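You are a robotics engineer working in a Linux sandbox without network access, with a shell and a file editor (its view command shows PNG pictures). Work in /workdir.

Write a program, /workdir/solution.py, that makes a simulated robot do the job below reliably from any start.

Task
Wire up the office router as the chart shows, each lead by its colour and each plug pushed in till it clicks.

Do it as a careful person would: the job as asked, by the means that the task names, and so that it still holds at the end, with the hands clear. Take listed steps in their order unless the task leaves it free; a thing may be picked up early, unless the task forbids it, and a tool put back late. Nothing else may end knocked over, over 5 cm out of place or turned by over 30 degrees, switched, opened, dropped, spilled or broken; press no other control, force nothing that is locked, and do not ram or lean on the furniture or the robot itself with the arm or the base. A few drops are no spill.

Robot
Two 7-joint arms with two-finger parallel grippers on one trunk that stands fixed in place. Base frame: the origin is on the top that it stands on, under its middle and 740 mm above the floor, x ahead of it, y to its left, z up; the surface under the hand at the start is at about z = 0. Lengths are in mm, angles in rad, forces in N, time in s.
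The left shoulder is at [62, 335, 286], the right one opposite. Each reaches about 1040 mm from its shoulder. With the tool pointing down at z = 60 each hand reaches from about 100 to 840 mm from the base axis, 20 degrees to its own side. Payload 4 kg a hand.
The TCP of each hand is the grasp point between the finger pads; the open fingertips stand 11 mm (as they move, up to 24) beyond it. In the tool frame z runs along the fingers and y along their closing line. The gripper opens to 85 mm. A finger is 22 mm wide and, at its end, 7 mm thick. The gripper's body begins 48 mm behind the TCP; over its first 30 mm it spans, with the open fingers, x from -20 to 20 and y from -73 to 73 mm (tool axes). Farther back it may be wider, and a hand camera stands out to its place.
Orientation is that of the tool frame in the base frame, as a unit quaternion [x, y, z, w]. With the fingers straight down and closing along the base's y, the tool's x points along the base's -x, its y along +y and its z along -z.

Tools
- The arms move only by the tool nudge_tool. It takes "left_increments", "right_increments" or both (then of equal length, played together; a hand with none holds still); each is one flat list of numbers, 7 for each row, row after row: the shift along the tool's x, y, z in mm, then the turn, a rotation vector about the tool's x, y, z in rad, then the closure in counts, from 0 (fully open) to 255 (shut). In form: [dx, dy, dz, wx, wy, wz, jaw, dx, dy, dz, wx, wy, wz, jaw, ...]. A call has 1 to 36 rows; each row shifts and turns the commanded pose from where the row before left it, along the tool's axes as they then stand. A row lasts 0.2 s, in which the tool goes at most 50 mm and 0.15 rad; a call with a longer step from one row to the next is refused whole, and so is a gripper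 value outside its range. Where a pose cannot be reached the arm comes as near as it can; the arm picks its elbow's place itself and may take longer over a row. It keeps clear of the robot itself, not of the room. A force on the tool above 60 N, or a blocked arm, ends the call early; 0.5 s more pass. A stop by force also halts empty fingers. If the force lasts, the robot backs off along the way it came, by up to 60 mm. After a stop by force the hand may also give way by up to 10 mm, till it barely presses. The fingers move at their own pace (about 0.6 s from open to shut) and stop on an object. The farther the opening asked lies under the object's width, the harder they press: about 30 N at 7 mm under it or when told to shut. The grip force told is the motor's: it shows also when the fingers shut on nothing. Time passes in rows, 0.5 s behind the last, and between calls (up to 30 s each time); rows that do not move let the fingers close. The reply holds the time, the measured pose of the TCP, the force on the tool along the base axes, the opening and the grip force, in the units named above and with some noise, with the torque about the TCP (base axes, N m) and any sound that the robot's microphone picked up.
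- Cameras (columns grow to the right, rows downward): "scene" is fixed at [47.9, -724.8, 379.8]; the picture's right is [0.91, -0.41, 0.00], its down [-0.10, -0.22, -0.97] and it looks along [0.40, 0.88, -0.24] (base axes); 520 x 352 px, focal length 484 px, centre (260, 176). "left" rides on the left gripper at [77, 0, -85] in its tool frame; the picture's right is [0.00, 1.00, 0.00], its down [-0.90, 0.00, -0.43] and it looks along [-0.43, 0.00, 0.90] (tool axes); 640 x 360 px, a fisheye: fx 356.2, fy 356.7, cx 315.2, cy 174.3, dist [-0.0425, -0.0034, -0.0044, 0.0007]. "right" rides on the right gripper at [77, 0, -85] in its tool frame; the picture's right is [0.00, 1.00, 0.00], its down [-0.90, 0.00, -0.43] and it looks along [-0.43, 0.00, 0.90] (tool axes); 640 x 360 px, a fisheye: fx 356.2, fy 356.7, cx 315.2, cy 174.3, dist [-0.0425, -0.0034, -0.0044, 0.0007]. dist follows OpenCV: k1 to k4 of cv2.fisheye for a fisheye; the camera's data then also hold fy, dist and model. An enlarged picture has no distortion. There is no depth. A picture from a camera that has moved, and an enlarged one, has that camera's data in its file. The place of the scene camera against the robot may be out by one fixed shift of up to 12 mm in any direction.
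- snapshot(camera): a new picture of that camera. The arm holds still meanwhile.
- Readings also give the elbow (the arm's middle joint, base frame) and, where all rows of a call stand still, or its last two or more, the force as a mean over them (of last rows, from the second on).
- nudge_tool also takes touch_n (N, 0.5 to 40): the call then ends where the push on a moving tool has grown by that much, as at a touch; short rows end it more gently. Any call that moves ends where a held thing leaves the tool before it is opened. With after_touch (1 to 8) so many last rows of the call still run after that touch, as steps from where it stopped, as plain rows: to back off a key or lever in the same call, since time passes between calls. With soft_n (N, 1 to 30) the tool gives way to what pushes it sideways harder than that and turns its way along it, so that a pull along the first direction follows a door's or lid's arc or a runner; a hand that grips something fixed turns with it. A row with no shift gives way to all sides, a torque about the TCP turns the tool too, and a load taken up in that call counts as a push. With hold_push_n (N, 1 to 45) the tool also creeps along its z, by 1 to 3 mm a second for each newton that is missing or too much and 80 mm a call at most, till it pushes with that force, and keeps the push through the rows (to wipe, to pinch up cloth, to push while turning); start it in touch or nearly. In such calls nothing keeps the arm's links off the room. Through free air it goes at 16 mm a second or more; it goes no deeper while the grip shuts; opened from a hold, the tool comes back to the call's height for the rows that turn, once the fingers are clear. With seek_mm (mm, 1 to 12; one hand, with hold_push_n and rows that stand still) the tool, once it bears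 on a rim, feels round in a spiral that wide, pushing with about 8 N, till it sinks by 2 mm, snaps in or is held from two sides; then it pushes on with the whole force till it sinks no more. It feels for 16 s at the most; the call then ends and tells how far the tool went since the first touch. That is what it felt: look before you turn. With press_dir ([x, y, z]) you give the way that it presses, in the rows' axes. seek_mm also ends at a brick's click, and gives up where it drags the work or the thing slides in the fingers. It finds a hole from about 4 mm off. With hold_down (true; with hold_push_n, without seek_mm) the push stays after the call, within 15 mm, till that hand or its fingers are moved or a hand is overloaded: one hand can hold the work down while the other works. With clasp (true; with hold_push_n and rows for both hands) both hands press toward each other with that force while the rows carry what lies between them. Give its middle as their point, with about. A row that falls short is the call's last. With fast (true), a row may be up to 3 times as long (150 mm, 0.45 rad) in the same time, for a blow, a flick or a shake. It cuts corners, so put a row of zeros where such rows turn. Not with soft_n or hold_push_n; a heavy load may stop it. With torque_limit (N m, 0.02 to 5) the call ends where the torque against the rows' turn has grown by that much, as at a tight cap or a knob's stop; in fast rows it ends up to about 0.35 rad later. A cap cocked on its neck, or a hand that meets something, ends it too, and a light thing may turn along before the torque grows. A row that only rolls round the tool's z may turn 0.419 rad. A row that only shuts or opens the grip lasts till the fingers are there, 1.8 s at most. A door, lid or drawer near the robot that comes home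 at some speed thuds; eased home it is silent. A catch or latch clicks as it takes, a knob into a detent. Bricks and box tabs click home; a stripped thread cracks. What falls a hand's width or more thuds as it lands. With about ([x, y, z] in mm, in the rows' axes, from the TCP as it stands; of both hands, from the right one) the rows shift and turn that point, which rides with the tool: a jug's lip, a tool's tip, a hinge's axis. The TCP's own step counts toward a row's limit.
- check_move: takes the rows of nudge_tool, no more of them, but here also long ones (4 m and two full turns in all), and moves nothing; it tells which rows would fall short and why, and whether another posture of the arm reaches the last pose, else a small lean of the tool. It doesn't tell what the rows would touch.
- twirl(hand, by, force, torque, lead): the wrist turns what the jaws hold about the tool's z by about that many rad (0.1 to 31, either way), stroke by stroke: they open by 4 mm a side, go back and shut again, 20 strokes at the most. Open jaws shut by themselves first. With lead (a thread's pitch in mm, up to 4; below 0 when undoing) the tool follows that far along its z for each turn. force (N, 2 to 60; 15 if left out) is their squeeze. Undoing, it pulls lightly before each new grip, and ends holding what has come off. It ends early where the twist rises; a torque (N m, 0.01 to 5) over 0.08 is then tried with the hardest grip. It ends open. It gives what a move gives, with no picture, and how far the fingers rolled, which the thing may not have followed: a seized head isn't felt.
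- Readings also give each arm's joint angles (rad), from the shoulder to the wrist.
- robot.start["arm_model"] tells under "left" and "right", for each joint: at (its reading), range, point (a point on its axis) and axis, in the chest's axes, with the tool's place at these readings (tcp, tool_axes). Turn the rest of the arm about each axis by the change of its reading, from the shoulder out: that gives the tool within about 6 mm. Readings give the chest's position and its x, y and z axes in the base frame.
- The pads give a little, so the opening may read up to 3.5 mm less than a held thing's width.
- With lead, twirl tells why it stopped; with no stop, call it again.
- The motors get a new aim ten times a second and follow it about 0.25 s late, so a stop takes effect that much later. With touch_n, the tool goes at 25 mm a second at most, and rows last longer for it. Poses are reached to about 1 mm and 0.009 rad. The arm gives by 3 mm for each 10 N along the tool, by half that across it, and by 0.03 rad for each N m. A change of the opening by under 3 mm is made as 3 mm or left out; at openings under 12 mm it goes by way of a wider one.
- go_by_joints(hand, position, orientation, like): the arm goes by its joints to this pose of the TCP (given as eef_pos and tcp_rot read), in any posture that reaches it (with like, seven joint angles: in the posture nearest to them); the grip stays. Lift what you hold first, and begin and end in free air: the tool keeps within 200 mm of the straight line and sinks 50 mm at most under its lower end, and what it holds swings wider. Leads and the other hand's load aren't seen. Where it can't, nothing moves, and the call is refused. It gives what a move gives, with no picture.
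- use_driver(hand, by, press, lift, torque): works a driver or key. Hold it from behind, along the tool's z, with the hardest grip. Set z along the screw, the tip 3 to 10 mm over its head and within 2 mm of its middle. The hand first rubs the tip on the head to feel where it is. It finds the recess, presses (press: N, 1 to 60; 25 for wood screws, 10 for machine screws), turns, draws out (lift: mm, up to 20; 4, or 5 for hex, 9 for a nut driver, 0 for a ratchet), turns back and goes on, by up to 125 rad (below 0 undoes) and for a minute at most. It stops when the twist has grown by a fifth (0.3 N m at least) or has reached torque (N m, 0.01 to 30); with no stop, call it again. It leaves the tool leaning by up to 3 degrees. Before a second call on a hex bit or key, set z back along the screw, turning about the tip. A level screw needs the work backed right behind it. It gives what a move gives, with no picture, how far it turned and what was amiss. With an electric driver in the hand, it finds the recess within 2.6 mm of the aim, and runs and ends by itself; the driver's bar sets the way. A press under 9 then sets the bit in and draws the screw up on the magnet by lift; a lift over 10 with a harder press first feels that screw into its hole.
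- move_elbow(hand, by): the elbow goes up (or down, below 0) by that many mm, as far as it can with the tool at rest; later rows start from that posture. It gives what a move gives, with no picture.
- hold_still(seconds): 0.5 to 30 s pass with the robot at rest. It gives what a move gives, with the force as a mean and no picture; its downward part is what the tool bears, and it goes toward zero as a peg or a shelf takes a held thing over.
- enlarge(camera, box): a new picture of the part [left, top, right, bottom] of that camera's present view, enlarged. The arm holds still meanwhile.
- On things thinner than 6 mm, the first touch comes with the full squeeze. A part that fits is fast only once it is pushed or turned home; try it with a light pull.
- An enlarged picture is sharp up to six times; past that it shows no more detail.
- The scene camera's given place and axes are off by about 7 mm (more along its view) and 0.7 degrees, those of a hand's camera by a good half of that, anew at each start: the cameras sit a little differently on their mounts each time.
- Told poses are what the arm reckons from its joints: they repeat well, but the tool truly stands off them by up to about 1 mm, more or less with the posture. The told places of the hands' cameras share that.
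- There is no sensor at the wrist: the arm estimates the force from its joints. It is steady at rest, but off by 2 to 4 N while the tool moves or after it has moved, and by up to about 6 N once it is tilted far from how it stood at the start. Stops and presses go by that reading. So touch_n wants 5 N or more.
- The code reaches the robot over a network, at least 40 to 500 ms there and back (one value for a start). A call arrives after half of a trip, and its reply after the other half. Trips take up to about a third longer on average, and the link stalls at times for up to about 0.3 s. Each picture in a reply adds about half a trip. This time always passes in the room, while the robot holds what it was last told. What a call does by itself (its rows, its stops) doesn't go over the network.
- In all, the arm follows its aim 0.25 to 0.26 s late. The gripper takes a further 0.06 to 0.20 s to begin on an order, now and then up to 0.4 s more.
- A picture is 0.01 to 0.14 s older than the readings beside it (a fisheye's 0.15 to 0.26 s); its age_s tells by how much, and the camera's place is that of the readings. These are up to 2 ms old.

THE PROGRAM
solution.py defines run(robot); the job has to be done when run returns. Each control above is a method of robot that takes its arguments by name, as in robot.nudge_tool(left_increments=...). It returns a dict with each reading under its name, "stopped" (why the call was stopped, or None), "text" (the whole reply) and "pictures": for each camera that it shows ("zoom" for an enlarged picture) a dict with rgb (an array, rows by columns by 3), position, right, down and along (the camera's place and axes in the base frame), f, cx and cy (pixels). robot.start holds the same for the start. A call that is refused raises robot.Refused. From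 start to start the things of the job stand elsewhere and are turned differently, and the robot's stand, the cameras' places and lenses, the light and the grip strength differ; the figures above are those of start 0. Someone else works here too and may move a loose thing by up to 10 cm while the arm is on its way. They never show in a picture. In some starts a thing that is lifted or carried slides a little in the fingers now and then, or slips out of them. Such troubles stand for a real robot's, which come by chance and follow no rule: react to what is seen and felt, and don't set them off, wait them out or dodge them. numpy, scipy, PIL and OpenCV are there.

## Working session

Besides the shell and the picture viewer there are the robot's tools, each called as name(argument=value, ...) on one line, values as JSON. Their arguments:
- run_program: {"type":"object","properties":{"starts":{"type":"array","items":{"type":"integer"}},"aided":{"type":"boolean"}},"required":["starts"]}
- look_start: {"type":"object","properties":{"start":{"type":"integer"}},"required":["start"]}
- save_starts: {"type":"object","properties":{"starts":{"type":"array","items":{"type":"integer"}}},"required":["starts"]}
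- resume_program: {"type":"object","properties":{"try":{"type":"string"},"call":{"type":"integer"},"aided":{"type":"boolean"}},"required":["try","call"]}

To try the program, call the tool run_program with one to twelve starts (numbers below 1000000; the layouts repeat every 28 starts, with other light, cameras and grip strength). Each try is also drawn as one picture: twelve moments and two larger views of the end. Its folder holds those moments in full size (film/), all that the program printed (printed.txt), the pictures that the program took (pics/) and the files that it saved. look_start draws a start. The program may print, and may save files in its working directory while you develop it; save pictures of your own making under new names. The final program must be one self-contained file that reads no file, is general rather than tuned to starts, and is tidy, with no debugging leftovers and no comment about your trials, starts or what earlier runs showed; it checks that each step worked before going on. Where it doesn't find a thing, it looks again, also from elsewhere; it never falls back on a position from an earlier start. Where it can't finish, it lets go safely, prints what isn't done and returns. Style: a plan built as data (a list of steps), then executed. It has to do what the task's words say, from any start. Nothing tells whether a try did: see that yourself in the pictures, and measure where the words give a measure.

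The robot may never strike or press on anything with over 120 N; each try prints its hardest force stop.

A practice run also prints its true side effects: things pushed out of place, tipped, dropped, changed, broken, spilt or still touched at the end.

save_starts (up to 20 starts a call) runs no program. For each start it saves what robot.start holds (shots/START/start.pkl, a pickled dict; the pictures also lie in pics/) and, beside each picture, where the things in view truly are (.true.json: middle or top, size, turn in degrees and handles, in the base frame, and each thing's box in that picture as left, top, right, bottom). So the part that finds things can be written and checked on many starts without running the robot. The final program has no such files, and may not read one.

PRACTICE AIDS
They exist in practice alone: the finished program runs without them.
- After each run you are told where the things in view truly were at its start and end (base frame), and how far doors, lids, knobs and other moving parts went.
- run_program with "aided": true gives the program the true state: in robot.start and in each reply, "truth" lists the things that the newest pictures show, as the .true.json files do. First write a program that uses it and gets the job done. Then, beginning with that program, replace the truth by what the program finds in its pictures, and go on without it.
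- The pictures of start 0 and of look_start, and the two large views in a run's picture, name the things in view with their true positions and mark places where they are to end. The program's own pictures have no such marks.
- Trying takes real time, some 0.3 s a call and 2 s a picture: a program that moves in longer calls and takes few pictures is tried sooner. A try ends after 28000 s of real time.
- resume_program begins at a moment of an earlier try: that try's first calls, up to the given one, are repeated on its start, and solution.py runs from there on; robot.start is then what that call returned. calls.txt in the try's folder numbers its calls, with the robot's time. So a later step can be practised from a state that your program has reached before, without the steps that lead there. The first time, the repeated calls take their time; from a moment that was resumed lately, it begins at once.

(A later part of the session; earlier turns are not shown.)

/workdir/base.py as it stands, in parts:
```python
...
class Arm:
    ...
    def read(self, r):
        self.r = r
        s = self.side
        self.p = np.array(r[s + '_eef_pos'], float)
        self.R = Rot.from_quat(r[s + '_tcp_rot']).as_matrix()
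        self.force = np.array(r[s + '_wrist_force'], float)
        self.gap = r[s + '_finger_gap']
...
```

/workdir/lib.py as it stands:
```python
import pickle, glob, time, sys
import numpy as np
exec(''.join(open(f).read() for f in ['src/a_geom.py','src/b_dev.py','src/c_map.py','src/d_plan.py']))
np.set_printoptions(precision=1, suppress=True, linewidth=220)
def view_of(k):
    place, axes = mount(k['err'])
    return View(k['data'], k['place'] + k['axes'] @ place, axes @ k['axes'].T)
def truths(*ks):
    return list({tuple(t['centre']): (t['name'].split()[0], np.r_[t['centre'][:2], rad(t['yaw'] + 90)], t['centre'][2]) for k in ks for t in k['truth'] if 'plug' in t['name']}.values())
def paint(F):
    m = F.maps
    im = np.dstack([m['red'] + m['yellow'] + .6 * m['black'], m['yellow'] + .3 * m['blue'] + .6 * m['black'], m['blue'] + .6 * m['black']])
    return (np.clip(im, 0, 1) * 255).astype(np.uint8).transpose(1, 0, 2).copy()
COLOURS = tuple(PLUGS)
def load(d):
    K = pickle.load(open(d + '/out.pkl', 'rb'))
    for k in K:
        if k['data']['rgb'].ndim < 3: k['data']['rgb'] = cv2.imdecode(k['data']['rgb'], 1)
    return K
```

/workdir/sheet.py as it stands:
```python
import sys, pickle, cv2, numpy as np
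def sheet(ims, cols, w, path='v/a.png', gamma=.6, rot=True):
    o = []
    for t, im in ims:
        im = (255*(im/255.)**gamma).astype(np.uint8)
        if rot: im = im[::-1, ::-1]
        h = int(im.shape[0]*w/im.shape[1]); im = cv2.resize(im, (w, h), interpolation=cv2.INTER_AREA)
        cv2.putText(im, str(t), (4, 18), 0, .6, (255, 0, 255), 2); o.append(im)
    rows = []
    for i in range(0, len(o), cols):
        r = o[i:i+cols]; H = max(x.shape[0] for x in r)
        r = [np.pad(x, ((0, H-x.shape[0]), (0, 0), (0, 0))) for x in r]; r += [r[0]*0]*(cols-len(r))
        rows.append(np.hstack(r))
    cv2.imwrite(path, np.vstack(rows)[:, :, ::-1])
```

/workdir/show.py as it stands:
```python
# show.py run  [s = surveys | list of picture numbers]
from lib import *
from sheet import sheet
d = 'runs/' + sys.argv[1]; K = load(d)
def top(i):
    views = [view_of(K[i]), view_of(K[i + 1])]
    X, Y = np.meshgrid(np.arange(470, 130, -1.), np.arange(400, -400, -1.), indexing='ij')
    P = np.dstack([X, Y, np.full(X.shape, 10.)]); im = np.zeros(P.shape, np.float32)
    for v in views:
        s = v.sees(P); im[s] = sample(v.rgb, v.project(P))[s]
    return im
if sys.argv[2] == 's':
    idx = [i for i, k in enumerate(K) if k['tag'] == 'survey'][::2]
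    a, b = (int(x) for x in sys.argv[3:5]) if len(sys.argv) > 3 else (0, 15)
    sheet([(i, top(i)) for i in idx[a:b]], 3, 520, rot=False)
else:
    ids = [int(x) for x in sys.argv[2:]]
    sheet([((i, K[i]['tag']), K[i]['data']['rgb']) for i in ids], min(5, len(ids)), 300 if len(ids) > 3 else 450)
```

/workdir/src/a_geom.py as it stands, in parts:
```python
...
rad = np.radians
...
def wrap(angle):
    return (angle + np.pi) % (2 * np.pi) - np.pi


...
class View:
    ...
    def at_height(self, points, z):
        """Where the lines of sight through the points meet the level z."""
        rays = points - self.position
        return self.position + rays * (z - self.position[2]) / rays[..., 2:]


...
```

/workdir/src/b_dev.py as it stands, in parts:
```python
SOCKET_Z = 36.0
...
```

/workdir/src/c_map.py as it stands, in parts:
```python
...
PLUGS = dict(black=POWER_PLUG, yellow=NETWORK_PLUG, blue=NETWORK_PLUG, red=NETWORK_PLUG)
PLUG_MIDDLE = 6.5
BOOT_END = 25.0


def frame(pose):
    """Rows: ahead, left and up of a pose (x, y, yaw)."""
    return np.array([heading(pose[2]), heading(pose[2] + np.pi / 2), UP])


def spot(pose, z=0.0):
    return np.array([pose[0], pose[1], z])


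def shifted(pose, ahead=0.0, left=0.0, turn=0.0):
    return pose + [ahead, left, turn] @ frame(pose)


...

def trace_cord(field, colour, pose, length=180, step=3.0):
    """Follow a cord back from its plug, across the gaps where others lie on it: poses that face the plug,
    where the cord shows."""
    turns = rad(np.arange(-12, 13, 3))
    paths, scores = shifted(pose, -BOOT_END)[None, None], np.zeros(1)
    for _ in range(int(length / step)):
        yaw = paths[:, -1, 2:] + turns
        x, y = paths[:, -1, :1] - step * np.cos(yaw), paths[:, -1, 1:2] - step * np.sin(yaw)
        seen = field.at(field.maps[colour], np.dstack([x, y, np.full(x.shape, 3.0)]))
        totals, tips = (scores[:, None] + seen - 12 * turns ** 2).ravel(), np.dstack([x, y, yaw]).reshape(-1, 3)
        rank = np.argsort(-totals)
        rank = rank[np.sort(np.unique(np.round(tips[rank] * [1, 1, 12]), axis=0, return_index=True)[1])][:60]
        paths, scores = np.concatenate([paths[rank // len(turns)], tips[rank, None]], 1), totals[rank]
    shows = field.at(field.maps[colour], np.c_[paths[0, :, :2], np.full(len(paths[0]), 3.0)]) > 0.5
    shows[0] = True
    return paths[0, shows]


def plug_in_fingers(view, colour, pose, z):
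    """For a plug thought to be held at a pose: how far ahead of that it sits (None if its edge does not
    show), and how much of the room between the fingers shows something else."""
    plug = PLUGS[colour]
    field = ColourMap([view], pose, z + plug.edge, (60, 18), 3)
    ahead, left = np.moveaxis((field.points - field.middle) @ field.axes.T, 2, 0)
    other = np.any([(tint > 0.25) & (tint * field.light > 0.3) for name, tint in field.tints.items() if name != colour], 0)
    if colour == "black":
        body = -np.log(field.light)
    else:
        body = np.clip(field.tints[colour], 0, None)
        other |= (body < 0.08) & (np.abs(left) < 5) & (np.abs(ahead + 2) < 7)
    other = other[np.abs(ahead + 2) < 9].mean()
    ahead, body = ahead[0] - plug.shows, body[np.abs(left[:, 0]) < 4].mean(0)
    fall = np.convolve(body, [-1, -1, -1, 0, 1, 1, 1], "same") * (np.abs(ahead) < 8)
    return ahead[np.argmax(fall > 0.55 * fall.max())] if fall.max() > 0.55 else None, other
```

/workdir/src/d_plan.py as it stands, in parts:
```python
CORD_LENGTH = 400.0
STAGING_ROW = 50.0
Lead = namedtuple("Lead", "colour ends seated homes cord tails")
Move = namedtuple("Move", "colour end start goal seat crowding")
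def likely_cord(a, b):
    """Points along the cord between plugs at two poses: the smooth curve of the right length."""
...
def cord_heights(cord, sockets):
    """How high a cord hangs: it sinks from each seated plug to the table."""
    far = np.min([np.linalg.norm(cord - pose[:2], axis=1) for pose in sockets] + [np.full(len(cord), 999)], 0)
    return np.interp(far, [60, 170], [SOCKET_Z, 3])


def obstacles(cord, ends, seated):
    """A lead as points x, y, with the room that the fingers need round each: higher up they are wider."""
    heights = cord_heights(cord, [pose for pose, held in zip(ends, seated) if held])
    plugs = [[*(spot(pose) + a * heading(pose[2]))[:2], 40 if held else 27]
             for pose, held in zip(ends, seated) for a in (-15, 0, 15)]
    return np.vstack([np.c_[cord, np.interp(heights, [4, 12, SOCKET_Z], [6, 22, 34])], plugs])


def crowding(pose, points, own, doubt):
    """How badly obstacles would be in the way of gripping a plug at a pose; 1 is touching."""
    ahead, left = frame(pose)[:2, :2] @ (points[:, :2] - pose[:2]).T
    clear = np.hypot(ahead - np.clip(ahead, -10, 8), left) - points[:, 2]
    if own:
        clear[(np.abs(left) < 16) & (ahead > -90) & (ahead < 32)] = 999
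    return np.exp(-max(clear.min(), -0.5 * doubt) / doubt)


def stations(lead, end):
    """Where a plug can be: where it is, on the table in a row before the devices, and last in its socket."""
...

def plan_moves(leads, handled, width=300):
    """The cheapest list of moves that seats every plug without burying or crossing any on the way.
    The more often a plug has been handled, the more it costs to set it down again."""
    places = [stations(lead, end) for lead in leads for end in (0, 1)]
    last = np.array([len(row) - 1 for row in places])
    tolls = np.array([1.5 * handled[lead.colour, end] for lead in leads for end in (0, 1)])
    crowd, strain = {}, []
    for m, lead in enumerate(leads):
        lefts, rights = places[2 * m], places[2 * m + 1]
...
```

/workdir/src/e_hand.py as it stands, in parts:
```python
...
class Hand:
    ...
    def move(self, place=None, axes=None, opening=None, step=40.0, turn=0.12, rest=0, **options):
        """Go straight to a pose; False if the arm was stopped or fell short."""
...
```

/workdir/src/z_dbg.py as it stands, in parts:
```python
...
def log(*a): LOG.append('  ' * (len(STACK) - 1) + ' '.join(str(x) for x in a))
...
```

```bash
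cd /workdir; python3 brief.py -a '016_start67' '016_start68' | cut -c1-200; python3 brief.py '016_start73'; python3 show.py 016_start67 s 0 18
```

```text
== runs/016_start67
11 carries 11 presses
carry [(black0 [402.3 173.7 -13.9]->[430.9 242.4] SEAT 0.00), (right t0 r0)] #35 i(0.93,0.00) i(0.93,0.00) t snap
carry [(yellow0 [292.5 184.2 -24.2]->[432. 196.4] SEAT 0.00), (right t0 r0)] #65 i(0.77,0.00) i(0.77,0.00) snap
carry [(black1 [378. 65.4 -22.2]->[430.4 87.6] SEAT 0.19), (right t0 r0)] #94 i(0.93,0.00) i(0.93,0.00) t snap
press [black, 0] #123
press [black, 1] #136
carry [(yellow1 [255.2 76.3 -46.2]->[381.1 144.5] stage 0.00), (right t0 r0)] #149 i(0.77,0.00)
carry [(blue1 [ 302.3 -184. 7. ]->[ 381.6 -150.2] stage 0.35), (right t0 r0)] #167 i(0.77,0.00)
carry [(red1 [383.1 -81.2 2.1]->[ 381.7 -230.1] stage 0.59), (right t0 r0)] #185 i(0.10,0.00)
carry #202 [(blue1 [ 376.4 -149. 26.5]->[ 431.7 -169.8] SEAT 0.00), (left t13 r0)] i(0.10,0.00) i(0.10,0.00) snap
carry [(red0 [378.8 26.6 30.6]->[ 381.8 -108.5] stage 0.00), (left t0 r0)] #230 i(0.77,0.00)
carry #247 [(red1 [ 397.2 -231.6 -21.2]->[ 432. -289.8] SEAT 0.00), (right t13 r0)] i(0.77,0.00) i(0.77,0.00) t snap
carry #281 [(blue0 [301.7 -65.4 64.7]->[431.5 -5.4] SEAT 0.00), (left t0 r0)] i(0.77,0.00) i(0.77,0.00) t snap
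press [blue, 0] #321
press [blue, 1] #333
carry [(yellow1 [378.4 143.7 2.8]->[431.4 44.6] SEAT 0.03), (left t0 r0)] #348 i(0.77,0.00) i(0.77,0.00) t snap
press [blue, 1] #385
press [blue, 0] #399
press [yellow, 1] #415
press [red, 1] #428
press [black, 1] #444
press [yellow, 0] #459
press [black, 0] #472
== runs/016_start68
32 carries 10 presses
carry [(yellow0 [344.6 251.7 -32.6]->[382.6 316.5] stage 0.00), (right t24 r0)] #35 i(0.10,0.00)
carry [(black0 [326.4 107.6 26.8]->[432.2 242.8] SEAT 0.00), (right t0 r0)] #53 i(0.93,0.00) i(0.93,0.00) snap
carry [(black1 [387.6 -6.2 -1.6]->[432.6 88.4] SEAT 0.78), (right t0 r0)] #77 i(0.27,0.00) i(0.27,0.00) t snap
carry #105 [(yellow0 [381.6 315.5 -2.9]->[433.3 196.8] SEAT 0.00), (left t0 r0)] i(-0.57,0.00) i(-0.57,0.00) t snap
carry [(red0 [398.1 80.6 1.2]->[434.2 -47.6] SEAT 3.30), (left t0 r0)] #137 t !! the fingers met something on their way down
tug [(red0 [225.6 44. 46.8]->[182.5 30.9] stage 3.30), (left t0 r0)] #147 t
carry [(red0 [398.8 81.1 1.2]->[434.2 -47.6] SEAT 3.30), (left t0 r0)] #161 t !! the fingers met something on their way down
tug [(red0 [212. 28.5 49.9]->[169.7 13.2] stage 3.30), (left t0 r0)] #171 t
carry [(red0 [398.8 81. 1.4]->[434.2 -47.6] SEAT 3.30), (left t0 r0)] #185 t !! the fingers met something on their way down
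tug [(red0 [239.8 57.3 31.9]->[194.8 55.8] stage 3.30), (left t0 r0)] #195 t
carry [(red0 [400. 80.5 1.5]->[434.2 -47.6] SEAT 3.30), (left t0 r0)] #209 t !! the fingers met something on their way down
tug [(red0 [233.5 51.7 40.4]->[189.3 43.5] stage 3.30), (left t0 r0)] #219 t
carry [(red0 [399.9 80.1 1. ]->[434.2 -47.6] SEAT 3.30), (left t0 r0)] #233 t !! the fingers met something on their way down
tug [(red0 [254.1 63.2 19.4]->[209.9 71.5] stage 3.30), (left t0 r0)] #243 t
carry [(red0 [400.7 79.7 2.3]->[434.2 -47.6] SEAT 3.30), (left t0 r0)] #257 t !! the fingers met something on their way down
tug [(red0 [356.8 78.1 2.8]->[264.3 18.6] stage 3.30), (left t0 r0)] #267 t !! the fingers met something on their way down
carry [(red0 [399.7 79.7 2.5]->[434.2 -47.6] SEAT 3.30), (left t0 r0)] #276 t !! the fingers met something on their way down
tug [(red0 [211. 29.1 52.6]->[169.5 11.8] stage 3.30), (left t0 r0)] #286 t
carry [(red0 [398.8 79.6 1.2]->[434.2 -47.6] SEAT 3.30), (left t0 r0)] #300 t !! the fingers met something on their way down
tug [(red0 [261.7 65.5 18.4]->[217.6 74.6] stage 3.30), (left t0 r0)] #310 t
carry [(red0 [399.7 78.2 4.7]->[434.2 -47.6] SEAT 3.30), (left t0 r0)] #324 t !! the fingers met something on their way down
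tug [(red0 [320.6 74.4 -4.1]->[229.5 136.1] stage 3.30), (left t0 r0)] #334
press [black, 0] #348
press [black, 1] #367 !! a black plug has come out
carry [(blue0 [275.4 102.2 -43.6]->[383.8 35.1] stage 1.67), (right t0 r0)] #379 t !! the fingers met something on their way down
carry [(yellow1 [288.2 147.8 -39.5]->[384. -14.9] stage 0.23), (right t0 r0)] #389 i(-0.23,0.01)
carry [(yellow1 [382. -14.7 -40.3]->[433.7 45.4] SEAT 0.00), (right t0 r0)] #407 i(-0.23,0.00) i(-0.23,0.00) t snap
carry [(blue1 [248.9 -71.7 -52.1]->[ 383.6 -169.7] stage 0.08), (right t0 r0)] #435 i(0.10,0.00)
carry [(red1 [288.6 -57.9 -40.3]->[ 383.8 -110.3] stage 0.00), (right t0 r0)] #453 i(0.10,0.00)
carry [(red0 [331.9 91.8 -4.2]->[434.2 -47.6] SEAT 4.95), (right t0 r0)] #471 t !! the fingers met something on their way down
tug [(red0 [273.3 88.7 5.7]->[184. 24.4] stage 4.95), (right t0 r0)] #481 t !! the fingers met something on their way down
carry [(red0 [334.7 94.1 -3. ]->[434.2 -47.6] SEAT 4.95), (right t0 r0)] #490 t !! the fingers met something on their way down
carry [(blue1 [ 372.1 -161.3 -33.1]->[ 433.6 -169.5] SEAT 0.00), (right t13 r0)] #500 i(0.10,0.00) i(0.10,0.00) t snap
tug #523 [(red0 [184. -12. 85.8]->[ 175.9 -121.7] stage 4.95), (left t0 r0)]
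carry [(red0 [306.8 41.3 30.3]->[434.2 -47.6] SEAT 3.35), (left t0 r0)] #541 t !! the fingers met something on their way down
tug #550 [(red0 [174.7 -97.8 -99.1]->[ 209.6 -126.2] stage 3.36), (right t0 r0)] t
carry #567 [(black1 [304. 95.1 78. ]->[432.6 88.4] SEAT 1.68), (left t0 r0)] i(0.93,0.00) i(0.93,0.00) snap
carry [(red1 [407. -87.1 21.3]->[ 383.8 -110.3] stage 0.00), (left t24 r0)] #595 i(1.10,0.00)
carry [(red0 [396.7 80.1 26.1]->[434.2 -47.6] SEAT 4.95), (left t0 r0)] #613 t !! the fingers met something on their way down
tug [(red0 [219.8 -8.5 62.1]->[181.7 -32.5] stage 4.95), (left t0 r0)] #623
carry [(red0 [376. 52. 6.5]->[434.2 -47.6] SEAT 4.95), (left t0 r0)] #638 t !! the fingers met something on their way down
tug [(red0 [189.9 1.2 52.4]->[148.3 -16. ] stage 4.95), (left t0 r0)] #648
carry [(red0 [334.8 53.3 8.1]->[434.2 -47.6] SEAT 4.95), (left t0 r0)] #663 t !! the fingers met something on their way down
tug [(red0 [141.7 0.7 48.8]->[ 177.2 -103.4] stage 4.95), (left t0 r0)] #673
carry [(blue0 [357.3 40.4 -7.4]->[434. -4.6] SEAT 3.30), (left t0 r0)] #688 i(1.10,0.20) !! the fingers hold a cord with the blue plug
tug #701 [(blue0 [238.3 -71.8 -89. ]->[ 239.6 -146.8] stage 3.30), (right t0 r0)]
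carry [(red0 [305.2 64.9 49.3]->[434.2 -47.6] SEAT 4.95), (right t0 r0)] #719 t !! the fingers met something on their way down
tug #728 [(red0 [185.5 -63. 65.5]->[ 189.8 -107.8] stage 4.95), (left t0 r0)]
carry [(red0 [288.3 35.1 48.1]->[434.2 -47.6] SEAT 3.71), (left t0 r0)] #746 STOP[stopped in row 1 (left hand): the force on the tool passed its limit at 60 N (the readings] i(0.77,0.00) i(-0.90,0.00)
carry [(red1 [ 381.6 -101.5 38. ]->[ 434.4 -290.2] SEAT 0.03), (left t24 r0)] #774 i(-0.57,0.00) i(-0.23,0.00) snap
carry [(blue0 [331.1 47.1 62. ]->[434. -4.6] SEAT 3.30), (left t0 r0)] #802 i(-0.57,0.00) i(-0.57,0.00) t snap
press [red, 1] #832
press [red, 0] #848
press [blue, 0] #863
press [black, 1] #875
press [yellow, 0] #888
press [blue, 1] #903
press [yellow, 1] #918
press [black, 0] #934
== runs/016_start73
12 carries 8 presses
carry #231 [(red1 [ 383.5 -110. -1.2]->[ 433.5 -290. ] SEAT 0.01), (right t13 r0)] i(0.77,0.00) STOP[stopped in row 3 (right hand): the held thing left the tool; the commanded pose is now the] !! the right hand did not get where i
tug [(red1 [227.6 -69.4 -77.2]->[217.6 -25.5] stage 0.01), (right t0 r0)] #250 t
```

View /workdir/v/a.png

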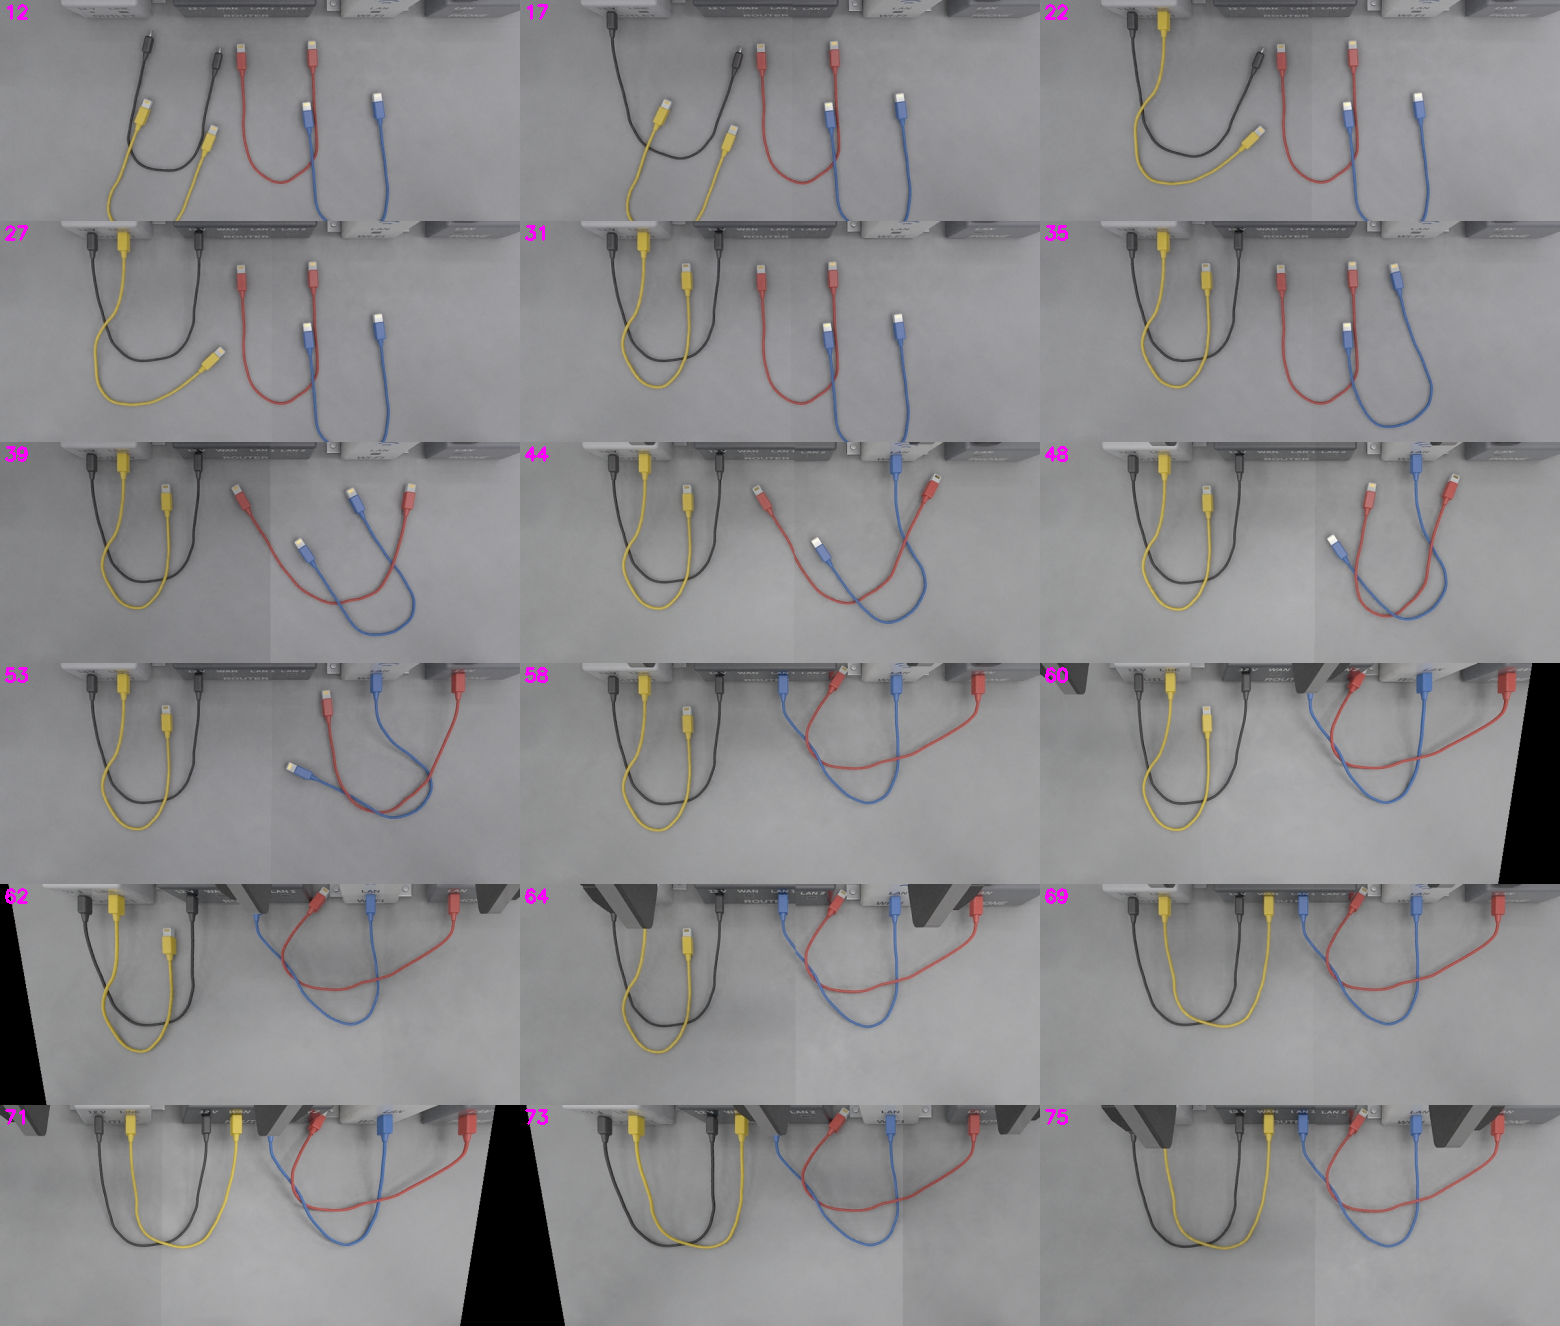

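```bash
cd /workdir && python3 show.py 016_start68 s 0 18; grep -A16 -m3 '>tug' runs/016_start68/log.txt | sed 's/ J \[.*//' | cut -c1-150 | head -36
```

```text
>tug 
  >choose_grasp 
  =choose_grasp [Move(red0 [225.6  44.   46.8]->[182.5  30.9] stage 3.30), Grasp(left t0 r0)]
  #147 229s l [222.4  41.3 150. ] F [0.5 0.6 0.6] g 16.5   
  #148 230s l [223.1  42.   67.5] F [-0.1  1.5 -0.4] g 16.5   
  #149 233s l [222.8  41.7  28.2] F [0.8 0.9 1.7] g 16.5  stopped in row 9 (left hand): the force on the tool changed by as much as was asked; the com
  #150 234s l [222.8  41.8  28.2] F [ 1.   0.8 -0.1] g 0.0   
  #151 235s l [224.1  41.7  33.8] F [ 1.  -0.3  0.6] g 0.0   
  #152 238s l [179.4  29.6  33.9] F [0.  0.5 0.5] g 0.0   
  >let_go [left]
    #153 239s l [179.2  29.6  33.7] F [0.  0.5 0.6] g 21.9   
    #154 240s l [178.8  30.7  69.7] F [ 0.2  0.5 -0.5] g 21.9   
    #155 242s l [179.9  30.1 149.8] F [-0.1  0.7  0.4] g 59.9   
>survey []
  #156 243s l [268.6  14.6 279.4] F [ 0.8 -0.7 -0.4] g 84.8   
  #157 246s l [357.6   0.2 409.6] F [-1.1 -0.6 -1.1] g 84.8   
  pic 36 T: bla(431,243,36,0,90) bla(431,88,36,0,90) yel(433,197,36,0,90) yel(285,160,7,-32,90) blu(372,67,8,-9,84) blu(287,-182,7,-51,90) red(398,81,
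--
>tug 
  >choose_grasp 
  =choose_grasp [Move(red0 [212.   28.5  49.9]->[169.7  13.2] stage 3.30), Grasp(left t0 r0)]
  #171 267s l [210.   26.6 149.7] F [-0.1  1.7 -0.8] g 15.7   
  #172 268s l [209.4  25.9  67.6] F [ 0.1  0.8 -0.9] g 15.7   
  #173 271s l [210.1  25.7  28.2] F [-0.1 -0.3  1.6] g 15.7  stopped in row 9 (left hand): the force on the tool changed by as much as was asked; the 
  #174 272s l [210.   25.7  28.1] F [0.  0.3 0. ] g 0.0   
  #175 273s l [209.6  26.3  34.1] F [-0.3 -0.7 -0.4] g 0.0   
  #176 275s l [165.9  11.9  33.8] F [0.4 0.2 0. ] g 0.0   
  >let_go [left]
    #177 276s l [166.1  11.9  33.7] F [0.4 0.3 0.1] g 21.9   
    #178 278s l [165.5  12.   68.9] F [-0.4  0.8 -2. ] g 21.9   
    #179 280s l [165.7  12.2 150. ] F [0.3 0.6 0.4] g 59.9   
>survey []
  #180 281s l [261.5   6.2 279.2] F [-0.6  0.6  0.1] g 84.8   
  #181 284s l [356.9   0.1 409.9] F [-0.3  0.8  0. ] g 84.8   
  pic 41 T: bla(431,243,36,0,90) bla(431,88,36,1,91) yel(433,197,36,0,90) yel(285,160,7,-32,90) blu(374,67,8,-9,83) blu(287,-182,7,-51,90) red(399,81,
--
```

View /workdir/v/a.png

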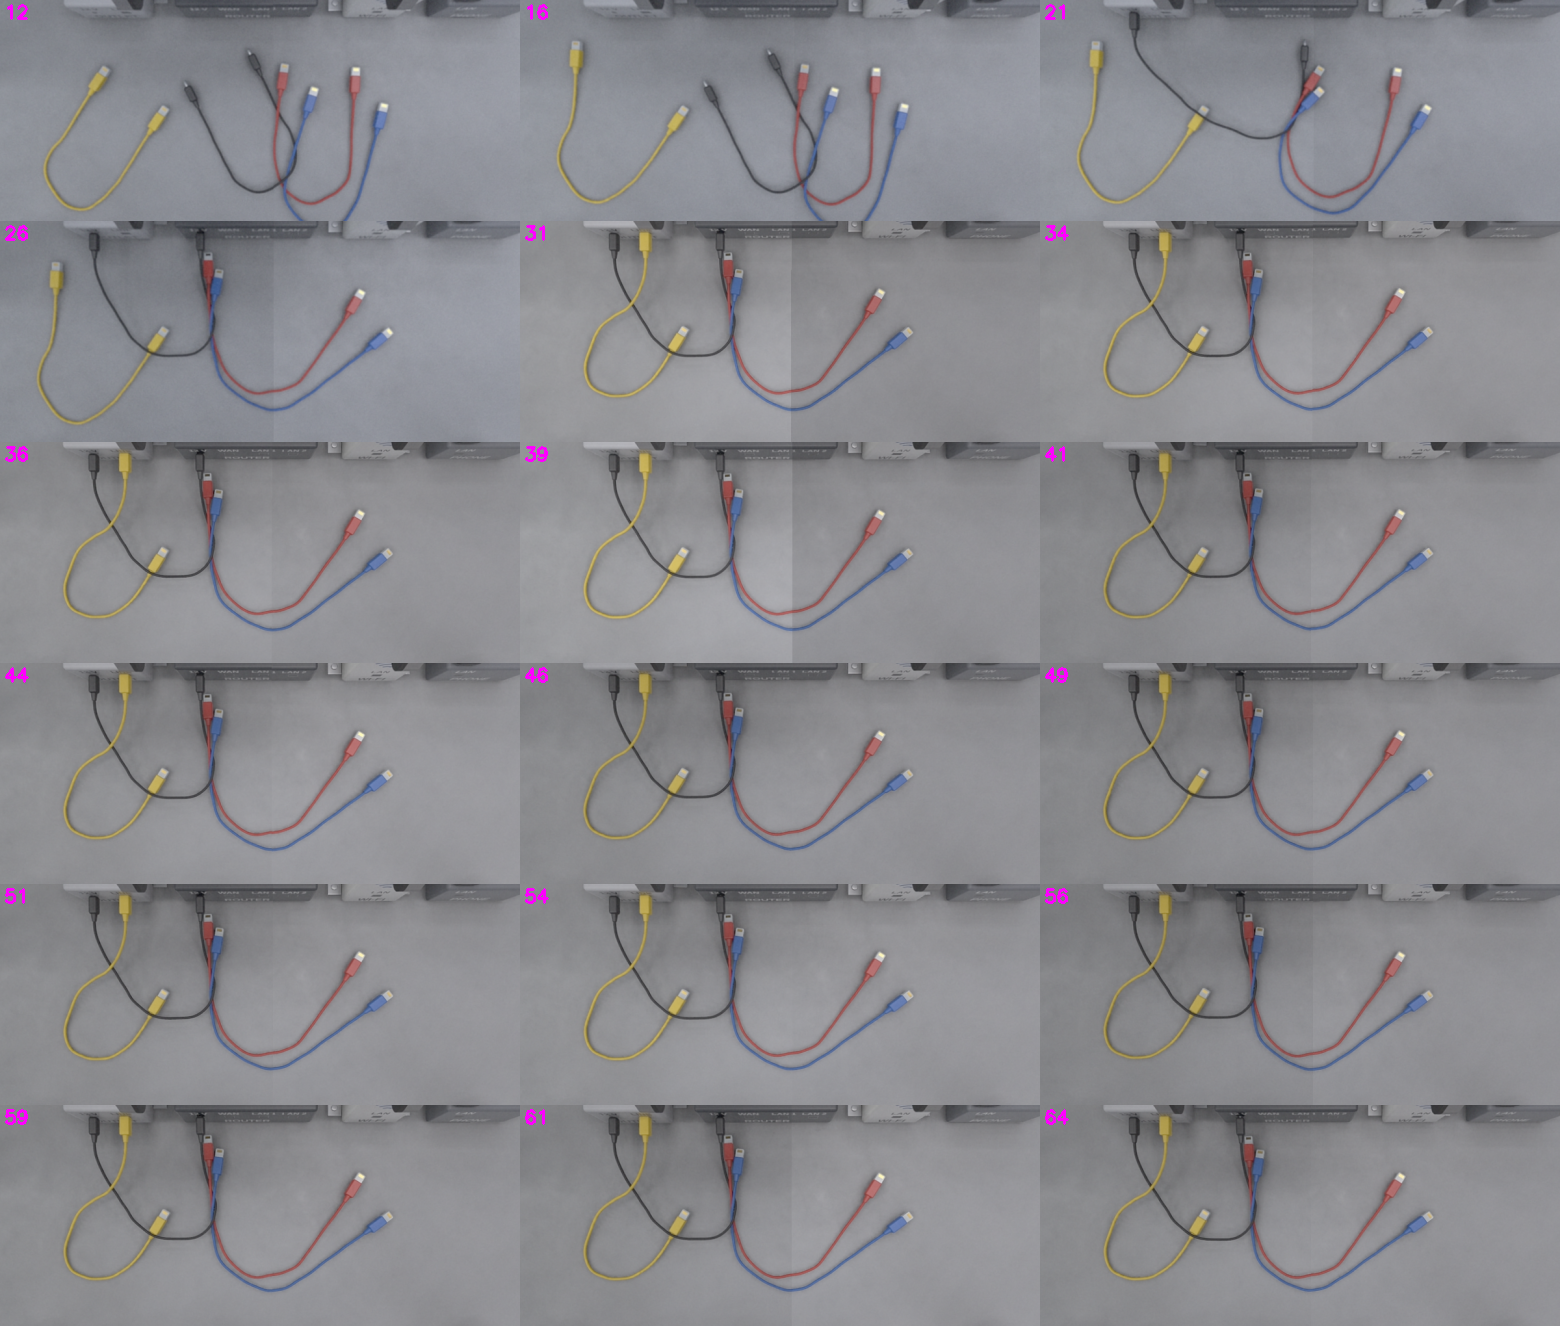

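```bash
cd /workdir && grep -B8 -A6 "passed its limit" runs/016_start68/log.txt | sed 's/ J \[.*//' | cut -c1-170; grep -n " pop" runs/016_*/log.txt | cut -c1-140; for f in runs/01[3456]_*/log.txt; do grep -A8 '^>tug' $f | grep -E '^  #' | awk '{printf "%s ", $0; if (NR%5==0) print ""}' >/dev/null; done; python3 - <<'E'
import glob,re
for f in sorted(glob.glob('runs/01[3456]_*/log.txt')):
    L=open(f).read().split('\n')
    for i,l in enumerate(L):
        if l.startswith('>tug'):
            rows=[]; j=i+1
            while L[j].startswith('  ') and '>let_go' not in L[j]:
                m=re.match(r'  #\d+ \d+s . \[(.*?)\] F \[(.*?)\] g ([\d.]+)',L[j])
                if m: rows.append((m.group(1).split()[2],m.group(3), 't' if 'stopped' in L[j] else ''))
                j+=1
            print(f[5:16], ' '.join('%s/%s%s'%r for r in rows[-4:]), end=' | ')
E
```

```text
=plan_moves [Move(red0 [288.3  35.1  48.1]->[434.2 -47.6] SEAT 3.71), Move(red1 [ 381.4 -101.5   37.5]->[ 434.4 -290.2] SEAT 0.25), Move(blue0 [324.7  50.4  37.3]->[434. 
>carry [Move(red0 [288.3  35.1  48.1]->[434.2 -47.6] SEAT 3.71)]
  >choose_grasp 
  =choose_grasp [Move(red0 [288.3  35.1  48.1]->[434.2 -47.6] SEAT 3.71), Grasp(left t0 r0)]
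  #746 1183s l [285.8  32.6 149.6] F [0.3 1.  0.5] g 22.4   
  pic 155 T: red(288,36,7,47,90)
  #748 1184s l [286.4  32.6  71. ] F [0.5 1.3 1.1] g 22.4   
  #749 1187s l [286.3  32.6  26.7] F [1.1 2.  3.9] g 22.4   
  #750 1188s l [286.5  32.2  28.2] F [-2.4  2.1  2.5] g 14.0  stopped in row 1 (left hand): the force on the tool passed its limit at 60 N (the readings are from after th
  >inspect [Grasp(left t0 r0), red, 0.40]
    pic 156 T: red(289,35,7,48,91)
    >plug_in_fingers 
    =plug_in_fingers [0.77, 0.00]
  =inspect 0.77
  #752 1189s l [286.3  32.3  37. ] F [ 0.9  0.9 -0.4] g 14.0   
runs/016_start68/log.txt:541:  #339 528s l [227.1 137.1  34.9] F [-0.2  1.6 -0.8] g 4.9 pop   J [ 0.5  0.6 -0.4  2.5  0.9  0.3  1.9]
013_start15 24.3/16.1 24.2/3.3 34.2/3.3 34.2/3.3 | 013_start15 24.4/16.5 24.3/2.9 34.5/2.9 34.3/2.9 | 013_start21 24.4/15.5 24.3/3.3 34.2/3.3 33.9/3.3 | 013_start21 24.5/15.5t 24.4/3.0 34.2/3.0 34.5/3.0 | 013_start5/ 23.9/15.6 23.9/2.4 34.4/2.4 34.3/2.4 | 013_start5/ 23.9/16.3 23.9/3.1 34.2/3.1 34.4/3.1 | 014_start36 24.1/15.5 24./3.3 34.3/3.3 34./3.3 | 014_start36 24./15.5 23.8/2.3 33.9/2.3 33.9/2.3 | 014_start36 24./15.5 23.9/2.3 34.9/2.3 34./2.3 | 014_start36 26.4/15.8 27./1.7 33.8/1.7 34.2/1.7 | 015_start37 24.3/15.6 24.4/2.7 34./2.7 33.8/2.7 | 015_start37 24.3/16.0 24.2/2.4 33.7/2.4 34.2/2.4 | 015_start37 28.2/15.6t 28.3/0.0 33.9/0.0 33.6/0.0 | 015_start37 28./16.0t 27.8/0.0 33.7/0.0 33.4/0.0 | 015_start37 149.6/15.6 67.7/15.6 30.8/15.6t | 015_start37 150./15.6 67.9/15.6 31./15.6t | 015_start37 149.3/16.0 67.3/16.0 30.9/16.0t | 015_start37 150.1/16.0 68.1/16.0 30.5/16.0t | 015_start37 150.6/16.0 68.1/16.0 30.4/16.3t | 015_start37 150.1/15.6 67.7/15.6 30.3/16.0t | 015_start37 28.7/16.0t 29./5.1 33.7/5.1 37.8/5.1t | 015_start37 150.2/16.3 67.3/16.3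 30.1/16.0t | 015_start38 24.4/15.7 24.3/2.9 33.6/2.9 34.9/2.9 | 016_start68 28.2/16.5t 28.2/0.0 33.8/0.0 33.9/0.0 | 016_start68 28.2/15.7t 28.1/0.0 34.1/0.0 33.8/0.0 | 016_start68 28./15.7t 28./0.0 33.9/0.0 33.6/0.0 | 016_start68 28./16.5t 28./0.0 34.2/0.0 34.1/0.0 | 016_start68 27.9/16.5t 28./0.0 34.4/0.0 33.9/0.0 | 016_start68 149.7/16.5 67.9/16.5 36.5/16.5t | 016_start68 28.1/15.7t 28.1/0.0 33.7/0.0 34.2/0.0 | 016_start68 27.8/15.9t 27.8/0.0 33.7/0.0 34.1/0.0 | 016_start68 25.8/16.5 25.8/5.1 34.3/4.9 34.9/4.9 | 016_start68 149.8/16.5 68.7/16.5 31.7/16.5t | 016_start68 24.1/16.5 24./3.2 33.6/3.2 33.4/3.2 | 016_start68 24.4/15.7t 24.4/3.2 33.6/3.2 33.9/3.2 | 016_start68 24./16.5 24./3.2 34.1/3.2 33.5/3.2 | 016_start68 24.1/16.5 24./3.2 33.7/3.2 33.8/3.2 | 016_start68 24.1/15.9 24./3.2 34.2/3.2 33.8/3.2 | 016_start68 24.4/15.7 24.2/3.2 34.8/3.2 34.5/3.2 | 016_start68 24.1/15.7 24.1/3.2 34.5/3.2 34.7/3.2 | 016_start73 24.1/15.6t 24.1/3.3 34.7/3.3 33.7/3.3 | 
```

```bash
cd /workdir && cp -r src old/src_016 && python3 - <<'E'
s = open('src/c_map.py').read()
old = s[s.index('def trace_cord('):s.index('def plug_in_fingers(')]
new = '''def trace_cord(field, colour, pose, length=180):
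    """Follow a cord back from its plug, across the gaps where others lie on it."""
    turns = rad(np.arange(-12, 13, 3))
    paths, scores = shifted(pose, -BOOT_END)[None, None], np.zeros(1)
    for _ in range(int(length / TRACE_STEP)):
        yaw = paths[:, -1, 2:] + turns
        x, y = paths[:, -1, :1] - TRACE_STEP * np.cos(yaw), paths[:, -1, 1:2] - TRACE_STEP * np.sin(yaw)
        seen = field.at(field.maps[colour], np.dstack([x, y, np.full(x.shape, CORD_Z)]))
        totals, tips = (scores[:, None] + seen - 12 * turns ** 2).ravel(), np.dstack([x, y, yaw]).reshape(-1, 3)
        rank = np.argsort(-totals)
        rank = rank[np.sort(np.unique(np.round(tips[rank] * [1, 1, 12]), axis=0, return_index=True)[1])][:60]
        paths, scores = np.concatenate([paths[rank // len(turns)], tips[rank, None]], 1), totals[rank]
    points = np.c_[paths[0, :, :2], np.full(len(paths[0]), CORD_Z)]
    seen = np.array([field.at(field.maps[name], points) for name in PLUGS])
    return Tail(paths[0], np.where(seen.max(0) > 0.5, np.array(list(PLUGS))[seen.argmax(0)], ""))


def far_end(field, colour, pose, z):
    """Where a lead's other plug must be, and its tail, from following the whole cord."""
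    shows_at = field.eye.at_height(spot(pose, z), PLUG_MIDDLE)
    poses, on_top = trace_cord(field, colour, np.r_[shows_at[:2], pose[2]], CORD_LENGTH)
    poses = np.c_[poses[:, :2], wrap(poses[:, 2] + np.pi)]
    return shifted(poses[-1], BOOT_END), Tail(poses[:-62:-1], on_top[:-62:-1])


'''
s = s.replace(old, new)
s = s.replace('''BOOT_END = 25.0
''', '''BOOT_END = 25.0
CORD_LENGTH, CORD_Z = 400.0, 3.0
TRACE_STEP = 3.0
# The cord behind a plug: poses along it that face the plug, and the colour that lies uppermost at each.
Tail = namedtuple("Tail", "poses on_top")
''')
open('src/c_map.py', 'w').write(s)

s = open('src/d_plan.py').read()
s = s.replace("CORD_LENGTH = 400.0\n", "")
s = s.replace("[SOCKET_Z, 3])", "[SOCKET_Z, CORD_Z])")
old = s[s.index('def plan_moves('):]
new = '''def lifting_drags(along):
    """How much a thing that lies on a cord that far behind the plug is dragged when the plug is carried."""
    return np.interp(along, [100, 200], [1, 0.25])


class Forecast:
    """How the leads would be in each other's way. A state is a row that gives each plug's station;
    plugs 2 m and 2 m + 1, and the halves of the cord behind them, belong to lead m."""

    def __init__(self, leads):
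        self.places = [stations(lead, end) for lead in leads for end in (0, 1)]
        self.last = np.array([len(row) - 1 for row in self.places])
        self.crowd, self.halves, self.spans = {}, [], []
        for m, lead in enumerate(leads):
            self._tabulate(m, lead)
        self.seen_on = self._covers(leads)

    def _tabulate(self, m, lead):
        lefts, rights = self.places[2 * m:2 * m + 2]
        apart = np.array(lefts)[:, None, :2] - np.array(rights)[None, :, :2]
        self.spans.append(np.clip((70 - apart[..., 1]) / 30, 0, 3) ** 2
                          + np.clip((np.linalg.norm(apart, axis=2) - 245) / 45, 0, None) ** 2)
        self.halves.append(np.zeros((len(lefts), len(rights), 2, 9), np.complex64))
        for i, row in enumerate(self.places):
            self.crowd[i, m] = np.zeros((len(row), len(lefts), len(rights)))
        for j, k in np.ndindex(len(lefts), len(rights)):
            ends, moved = (lefts[j], rights[k]), j or k
            cord = likely_cord(*ends)
            for end, (half, tail) in enumerate(zip((cord[:25:3], cord[:24:-3]), lead.tails)):
                self.halves[m][j, k, end] = (half if moved or not tail else tail.poses[:57:7, :2]) @ [1, 1j]
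            points = obstacles(cord if moved else lead.cord, ends, [j, k] == self.last[2 * m:2 * m + 2])
            for i, row in enumerate(self.places):
                for n, pose in enumerate(row[:-1]):
                    self.crowd[i, m][n, j, k] = crowding(pose, points, i // 2 == m, 10.0 if moved else 4.0)

    def _covers(self, leads):
        """How much each half is seen to lie on each other one."""
        covers = np.zeros((len(self.places),) * 2)
        for i, tail in enumerate(tail for lead in leads for tail in lead.tails):
            for m, other in enumerate(leads):
                for n in np.flatnonzero(tail.on_top == other.colour) if tail and m != i // 2 else []:
                    q = 2 * m + np.abs(self.halves[m][0, 0] - tail.poses[n, :2] @ [1, 1j]).min(1).argmin()
                    covers[i, q] = max(covers[i, q], lifting_drags(n * TRACE_STEP))
        return covers

    def crowded(self, states):
        """How badly each plug is hemmed in."""
        return np.transpose([sum(self.crowd[i, m][states[:, i], states[:, 2 * m], states[:, 2 * m + 1]]
                                 for m in range(len(self.spans))) for i in range(len(self.places))])

    def pinned(self, states, moved_at):
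        """How much carrying each plug would drag other leads about; what was moved later lies on top."""
        halves = np.hstack([table[states[:, 2 * m], states[:, 2 * m + 1]] for m, table in enumerate(self.halves)])
        apart = np.abs(halves[:, :, None, :, None] - halves[:, None, :, None, :]).min(4)
        crosses = (np.clip(2 - apart / 14, 0, 1) * lifting_drags(21 * np.arange(9))).max(3)
        mine, theirs, lead = moved_at[:, :, None], moved_at[:, None, :], np.arange(len(self.places)) // 2
        covers = np.where(mine + theirs == 0, self.seen_on, crosses * (theirs > mine)) * (lead[:, None] != lead)
        return (covers * np.where(states == self.last, 0.25, 1)[:, None]).sum(2) * (states != self.last)

    def strained(self, states):
        """How ill each lead's cord suits the places of its plugs."""
        return np.transpose([table[states[:, 2 * m], states[:, 2 * m + 1]] for m, table in enumerate(self.spans)])


def plan_moves(leads, handled, width=300):
    """The cheapest list of moves that seats every plug without burying or dragging any on the way.
    The more often a plug has been handled, the more it costs to set it down again."""
    forecast = Forecast(leads)
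    places, last = forecast.places, forecast.last
    tolls = np.array([1.5 * handled[lead.colour, end] for lead in leads for end in (0, 1)])
    actions = np.array([(i, n) for i in range(len(places)) for n in range(1, last[i] + 1)], int).reshape(-1, 2)
    states, costs, paths = np.zeros((1, len(places)), int), np.zeros(1), [[]]
    moved_at, best_cost, best = states.copy(), np.inf, []
    while len(states):
        crowded, pinned = forecast.crowded(states), forecast.pinned(states, moved_at)
        at = states[:, actions[:, 0]]
        parent, action = np.nonzero((at == 0) | ((actions[:, 1] == last[actions[:, 0]]) & (at != actions[:, 1])))
        (plug, goal), rows = actions[action].T, np.arange(len(parent))
        after, moved_at = states[parent], moved_at[parent]
        after[rows, plug], moved_at[rows, plug] = goal, len(paths[0]) + 1
        ahead = forecast.crowded(after)
        cost = (costs[parent] + 1 + (5 * crowded + 3.5 * pinned)[parent, plug] + 3 * ahead[rows, plug]
                + forecast.strained(after)[rows, plug // 2] + tolls[plug] * (goal != last[plug]))
        least = cost + (after != last).sum(1)
        promise = least + 1.5 * ahead.sum(1)
        rank = np.argsort(promise)
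        rank = rank[least[rank] < best_cost][:8 * width]
        rank = rank[np.argsort(promise[rank] + 1.5 * forecast.pinned(after[rank], moved_at[rank]).sum(1))]
        rank = rank[np.sort(np.unique(after[rank], axis=0, return_index=True)[1])][:width]
        paths = [paths[p] + [(i, states[p, i], n, crowded[p, i])] for p, i, n in zip(parent[rank], plug[rank], goal[rank])]
        states, moved_at, costs = after[rank], moved_at[rank], cost[rank]
        for state, total, path in zip(states, costs, paths):
            if (state == last).all():
                best_cost, best = total, path
    return [Move(leads[i // 2].colour, i % 2, places[i][a], places[i][b], b == last[i], c) for i, a, b, c in best]


def pinch(hold, mine, others):
    """The cost of pinching a cord where it lies, and the opening with which both fingers get down to the table."""
    points = np.vstack([mine, others])
    foreign, low = np.arange(len(points)) >= len(mine), points[:, 2] < 15
    ahead, left = np.abs(frame(hold)[:2, :2] @ (points[:, :2] - hold[:2]).T)
    costs = {}
    for opening in 14, 22, 30, 40, 50:
        clear = np.hypot(np.maximum(ahead - 11, 0), np.maximum(np.abs(left - opening / 2 - 3.5) - 3.5, 0))
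        tall = points + [0, 0, opening / 2 - 11]
        costs[opening] = (8 * np.exp(-clear[low].min(initial=99) / 1.5) + opening / 80
                          + 1.5 * np.any(foreign & (ahead < 13) & (left < opening / 2))
                          + 4 * crowding(hold, tall[foreign & ~low], False, 4.0)
                          + 4 * crowding(hold, tall[~foreign & ~low], True, 4.0))
    return min((cost, opening) for opening, cost in costs.items())


def plan_tugs(leads, move, face, tried):
    """Ways to draw a plug into the open by its cord, as (cost, grip pose, end pose, opening), cheapest first."""
    own = next(lead for lead in leads if lead.colour == move.colour)
    mine = obstacles(own.cord, own.ends, own.seated)
    others = np.vstack([obstacles(lead.cord, lead.ends, lead.seated) for lead in leads if lead is not own])
    tail, ways = own.tails[move.end], []
    for n in np.flatnonzero((tail.on_top == own.colour) & (tail.poses[:, 0] < face - 45))[3::3]:
        hold, behind = tail.poses[n], BOOT_END + n * TRACE_STEP
        grip, opening = pinch(hold, mine, others)
        grip += 4 * sum(np.exp(-np.hypot(*(hold - old)[:2]) / 20) for old in tried)
        for turn, length in product(rad([0, 30, -30, 60, -60]), (45, 75, 110)):
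            end = shifted(shifted(hold, turn=turn), -length)
            lies = shifted(np.r_[end[:2], np.arctan2(*(move.start - end)[1::-1])], behind)
            drawn = np.hypot(*(move.start - end)[:2]) - behind
            swept = max(crowding(pose, others[others[:, 2] > 15], False, 6.0) for pose in np.linspace(hold, end, 5))
            astray = max(lies[0] - face + 60, face - 300 - end[0], 30 - drawn, 0) / 15
            cost = (grip + 3 * crowding(lies, others, False, 10.0) + 2 * swept + astray
                    + behind / 100 + length / 200 + 0.6 * abs(turn) + 0.5 * abs(lies[2]))
            ways.append((cost, hold, end, opening))
    return sorted(ways, key=lambda way: way[0])
'''
s = s.replace(old, new)
s = s.replace("return np.exp(-max(clear.min(), -0.5 * doubt) / doubt)", "return np.exp(-max(clear.min(initial=999), -0.5 * doubt) / doubt)")
open('src/d_plan.py', 'w').write(s)
E
grep -n "" src/f_job.py | sed -n '86,135p'
```

```text
86:            place, axes = min(poses, key=lambda pose: hand.strain(*pose) + abs(pose[0][1] - front[1]) / 100)
87:            hand.move(place, axes, rest=2)
88:            view = hand.look_at(spot(front, SOCKET_Z), min(360, 140 + 1.1 * DEVICES[name]["width"]))
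89:            score, pose = fit_device(view, name, front)
90:            hand.fronts[name] = pose if score > 0.62 else front
91:
92:    def home(self, colour, end, hand=None):
93:        """The pose of a plug that sits in its socket; a lead's end 0 takes the socket on the left."""
94:        fronts = hand.fronts if hand else self.fronts
95:        sockets = sorted(CHART[colour], key=lambda socket: -self.fronts[socket[0]][1])
96:        name, label = sockets[end]
97:        return shifted(fronts[name], -PLUGS[colour].front, DEVICES[name]["sockets"][label])
98:
99:    def loose(self, colour):
100:        return [end for end in (0, 1) if (colour, end) not in self.seated]
101:
102:    def survey(self):
103:        """The leads as they lie. While a plug is missing, look again from elsewhere."""
104:        hand = self.active
105:        sides = [front[1] for front in self.fronts.values()]
106:        middle, width = (min(sides) + max(sides)) / 2, int(np.ptp(sides)) + 340
107:        plugs, cords = {colour: [] for colour in CHART}, {}
108:        for n, place in enumerate(LOOKOUTS):
109:            hand.swing(place, LOOKING_DOWN)
110:            views = [hand.look(box) for box in ([40, 0, 340, 300], [300, 0, 600, 300])]
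111:            field = ColourMap(views, (self.face - 150, middle, 0), 10, (330, width), 1)
112:            table = field.points[..., 0] < self.face - 6
113:            for colour, known in plugs.items():
114:                for score, pose in find_plugs(field, colour, table):
115:                    new = all(np.hypot(*(pose - old)[:2]) > 15 for old, _ in known)
116:                    if new and score > (0.55 if n < 2 else 0.46) and shifted(pose, 14)[0] < self.face - 2:
117:                        known.append((pose, trace_cord(field, colour, pose)))
118:                cords.setdefault(colour, self.cord(field, colour, table))
119:            if all(len(known) >= len(self.loose(colour)) for colour, known in plugs.items()):
120:                break
121:        return [self.lead(colour, known[:2], cords[colour]) for colour, known in plugs.items()]
122:
123:    def cord(self, field, colour, table):
124:        """A lead's points on the table's plan; where it hangs from a socket, the picture shows it displaced."""
125:        points = cord_points(field, colour, table)
126:        sockets = [self.home(colour, end) for end in (0, 1) if (colour, end) in self.seated]
127:        return field.eye.at_height(points, cord_heights(points[:, :2], sockets)[:, None])[:, :2]
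128:
129:    def lead(self, colour, plugs, cord):
130:        """Give each plug on the table its socket. More of them than expected means that one may be out."""
131:        for end in (0, 1):
132:            if len(plugs) > len(self.loose(colour)) and (colour, end) in self.seated.keys() - self.firm:
133:                self.attempt(self.press, colour, end)
134:        homes = [self.home(colour, end) for end in (0, 1)]
135:        ends, tails, loose = list(homes), [None, None], self.loose(colour)
```

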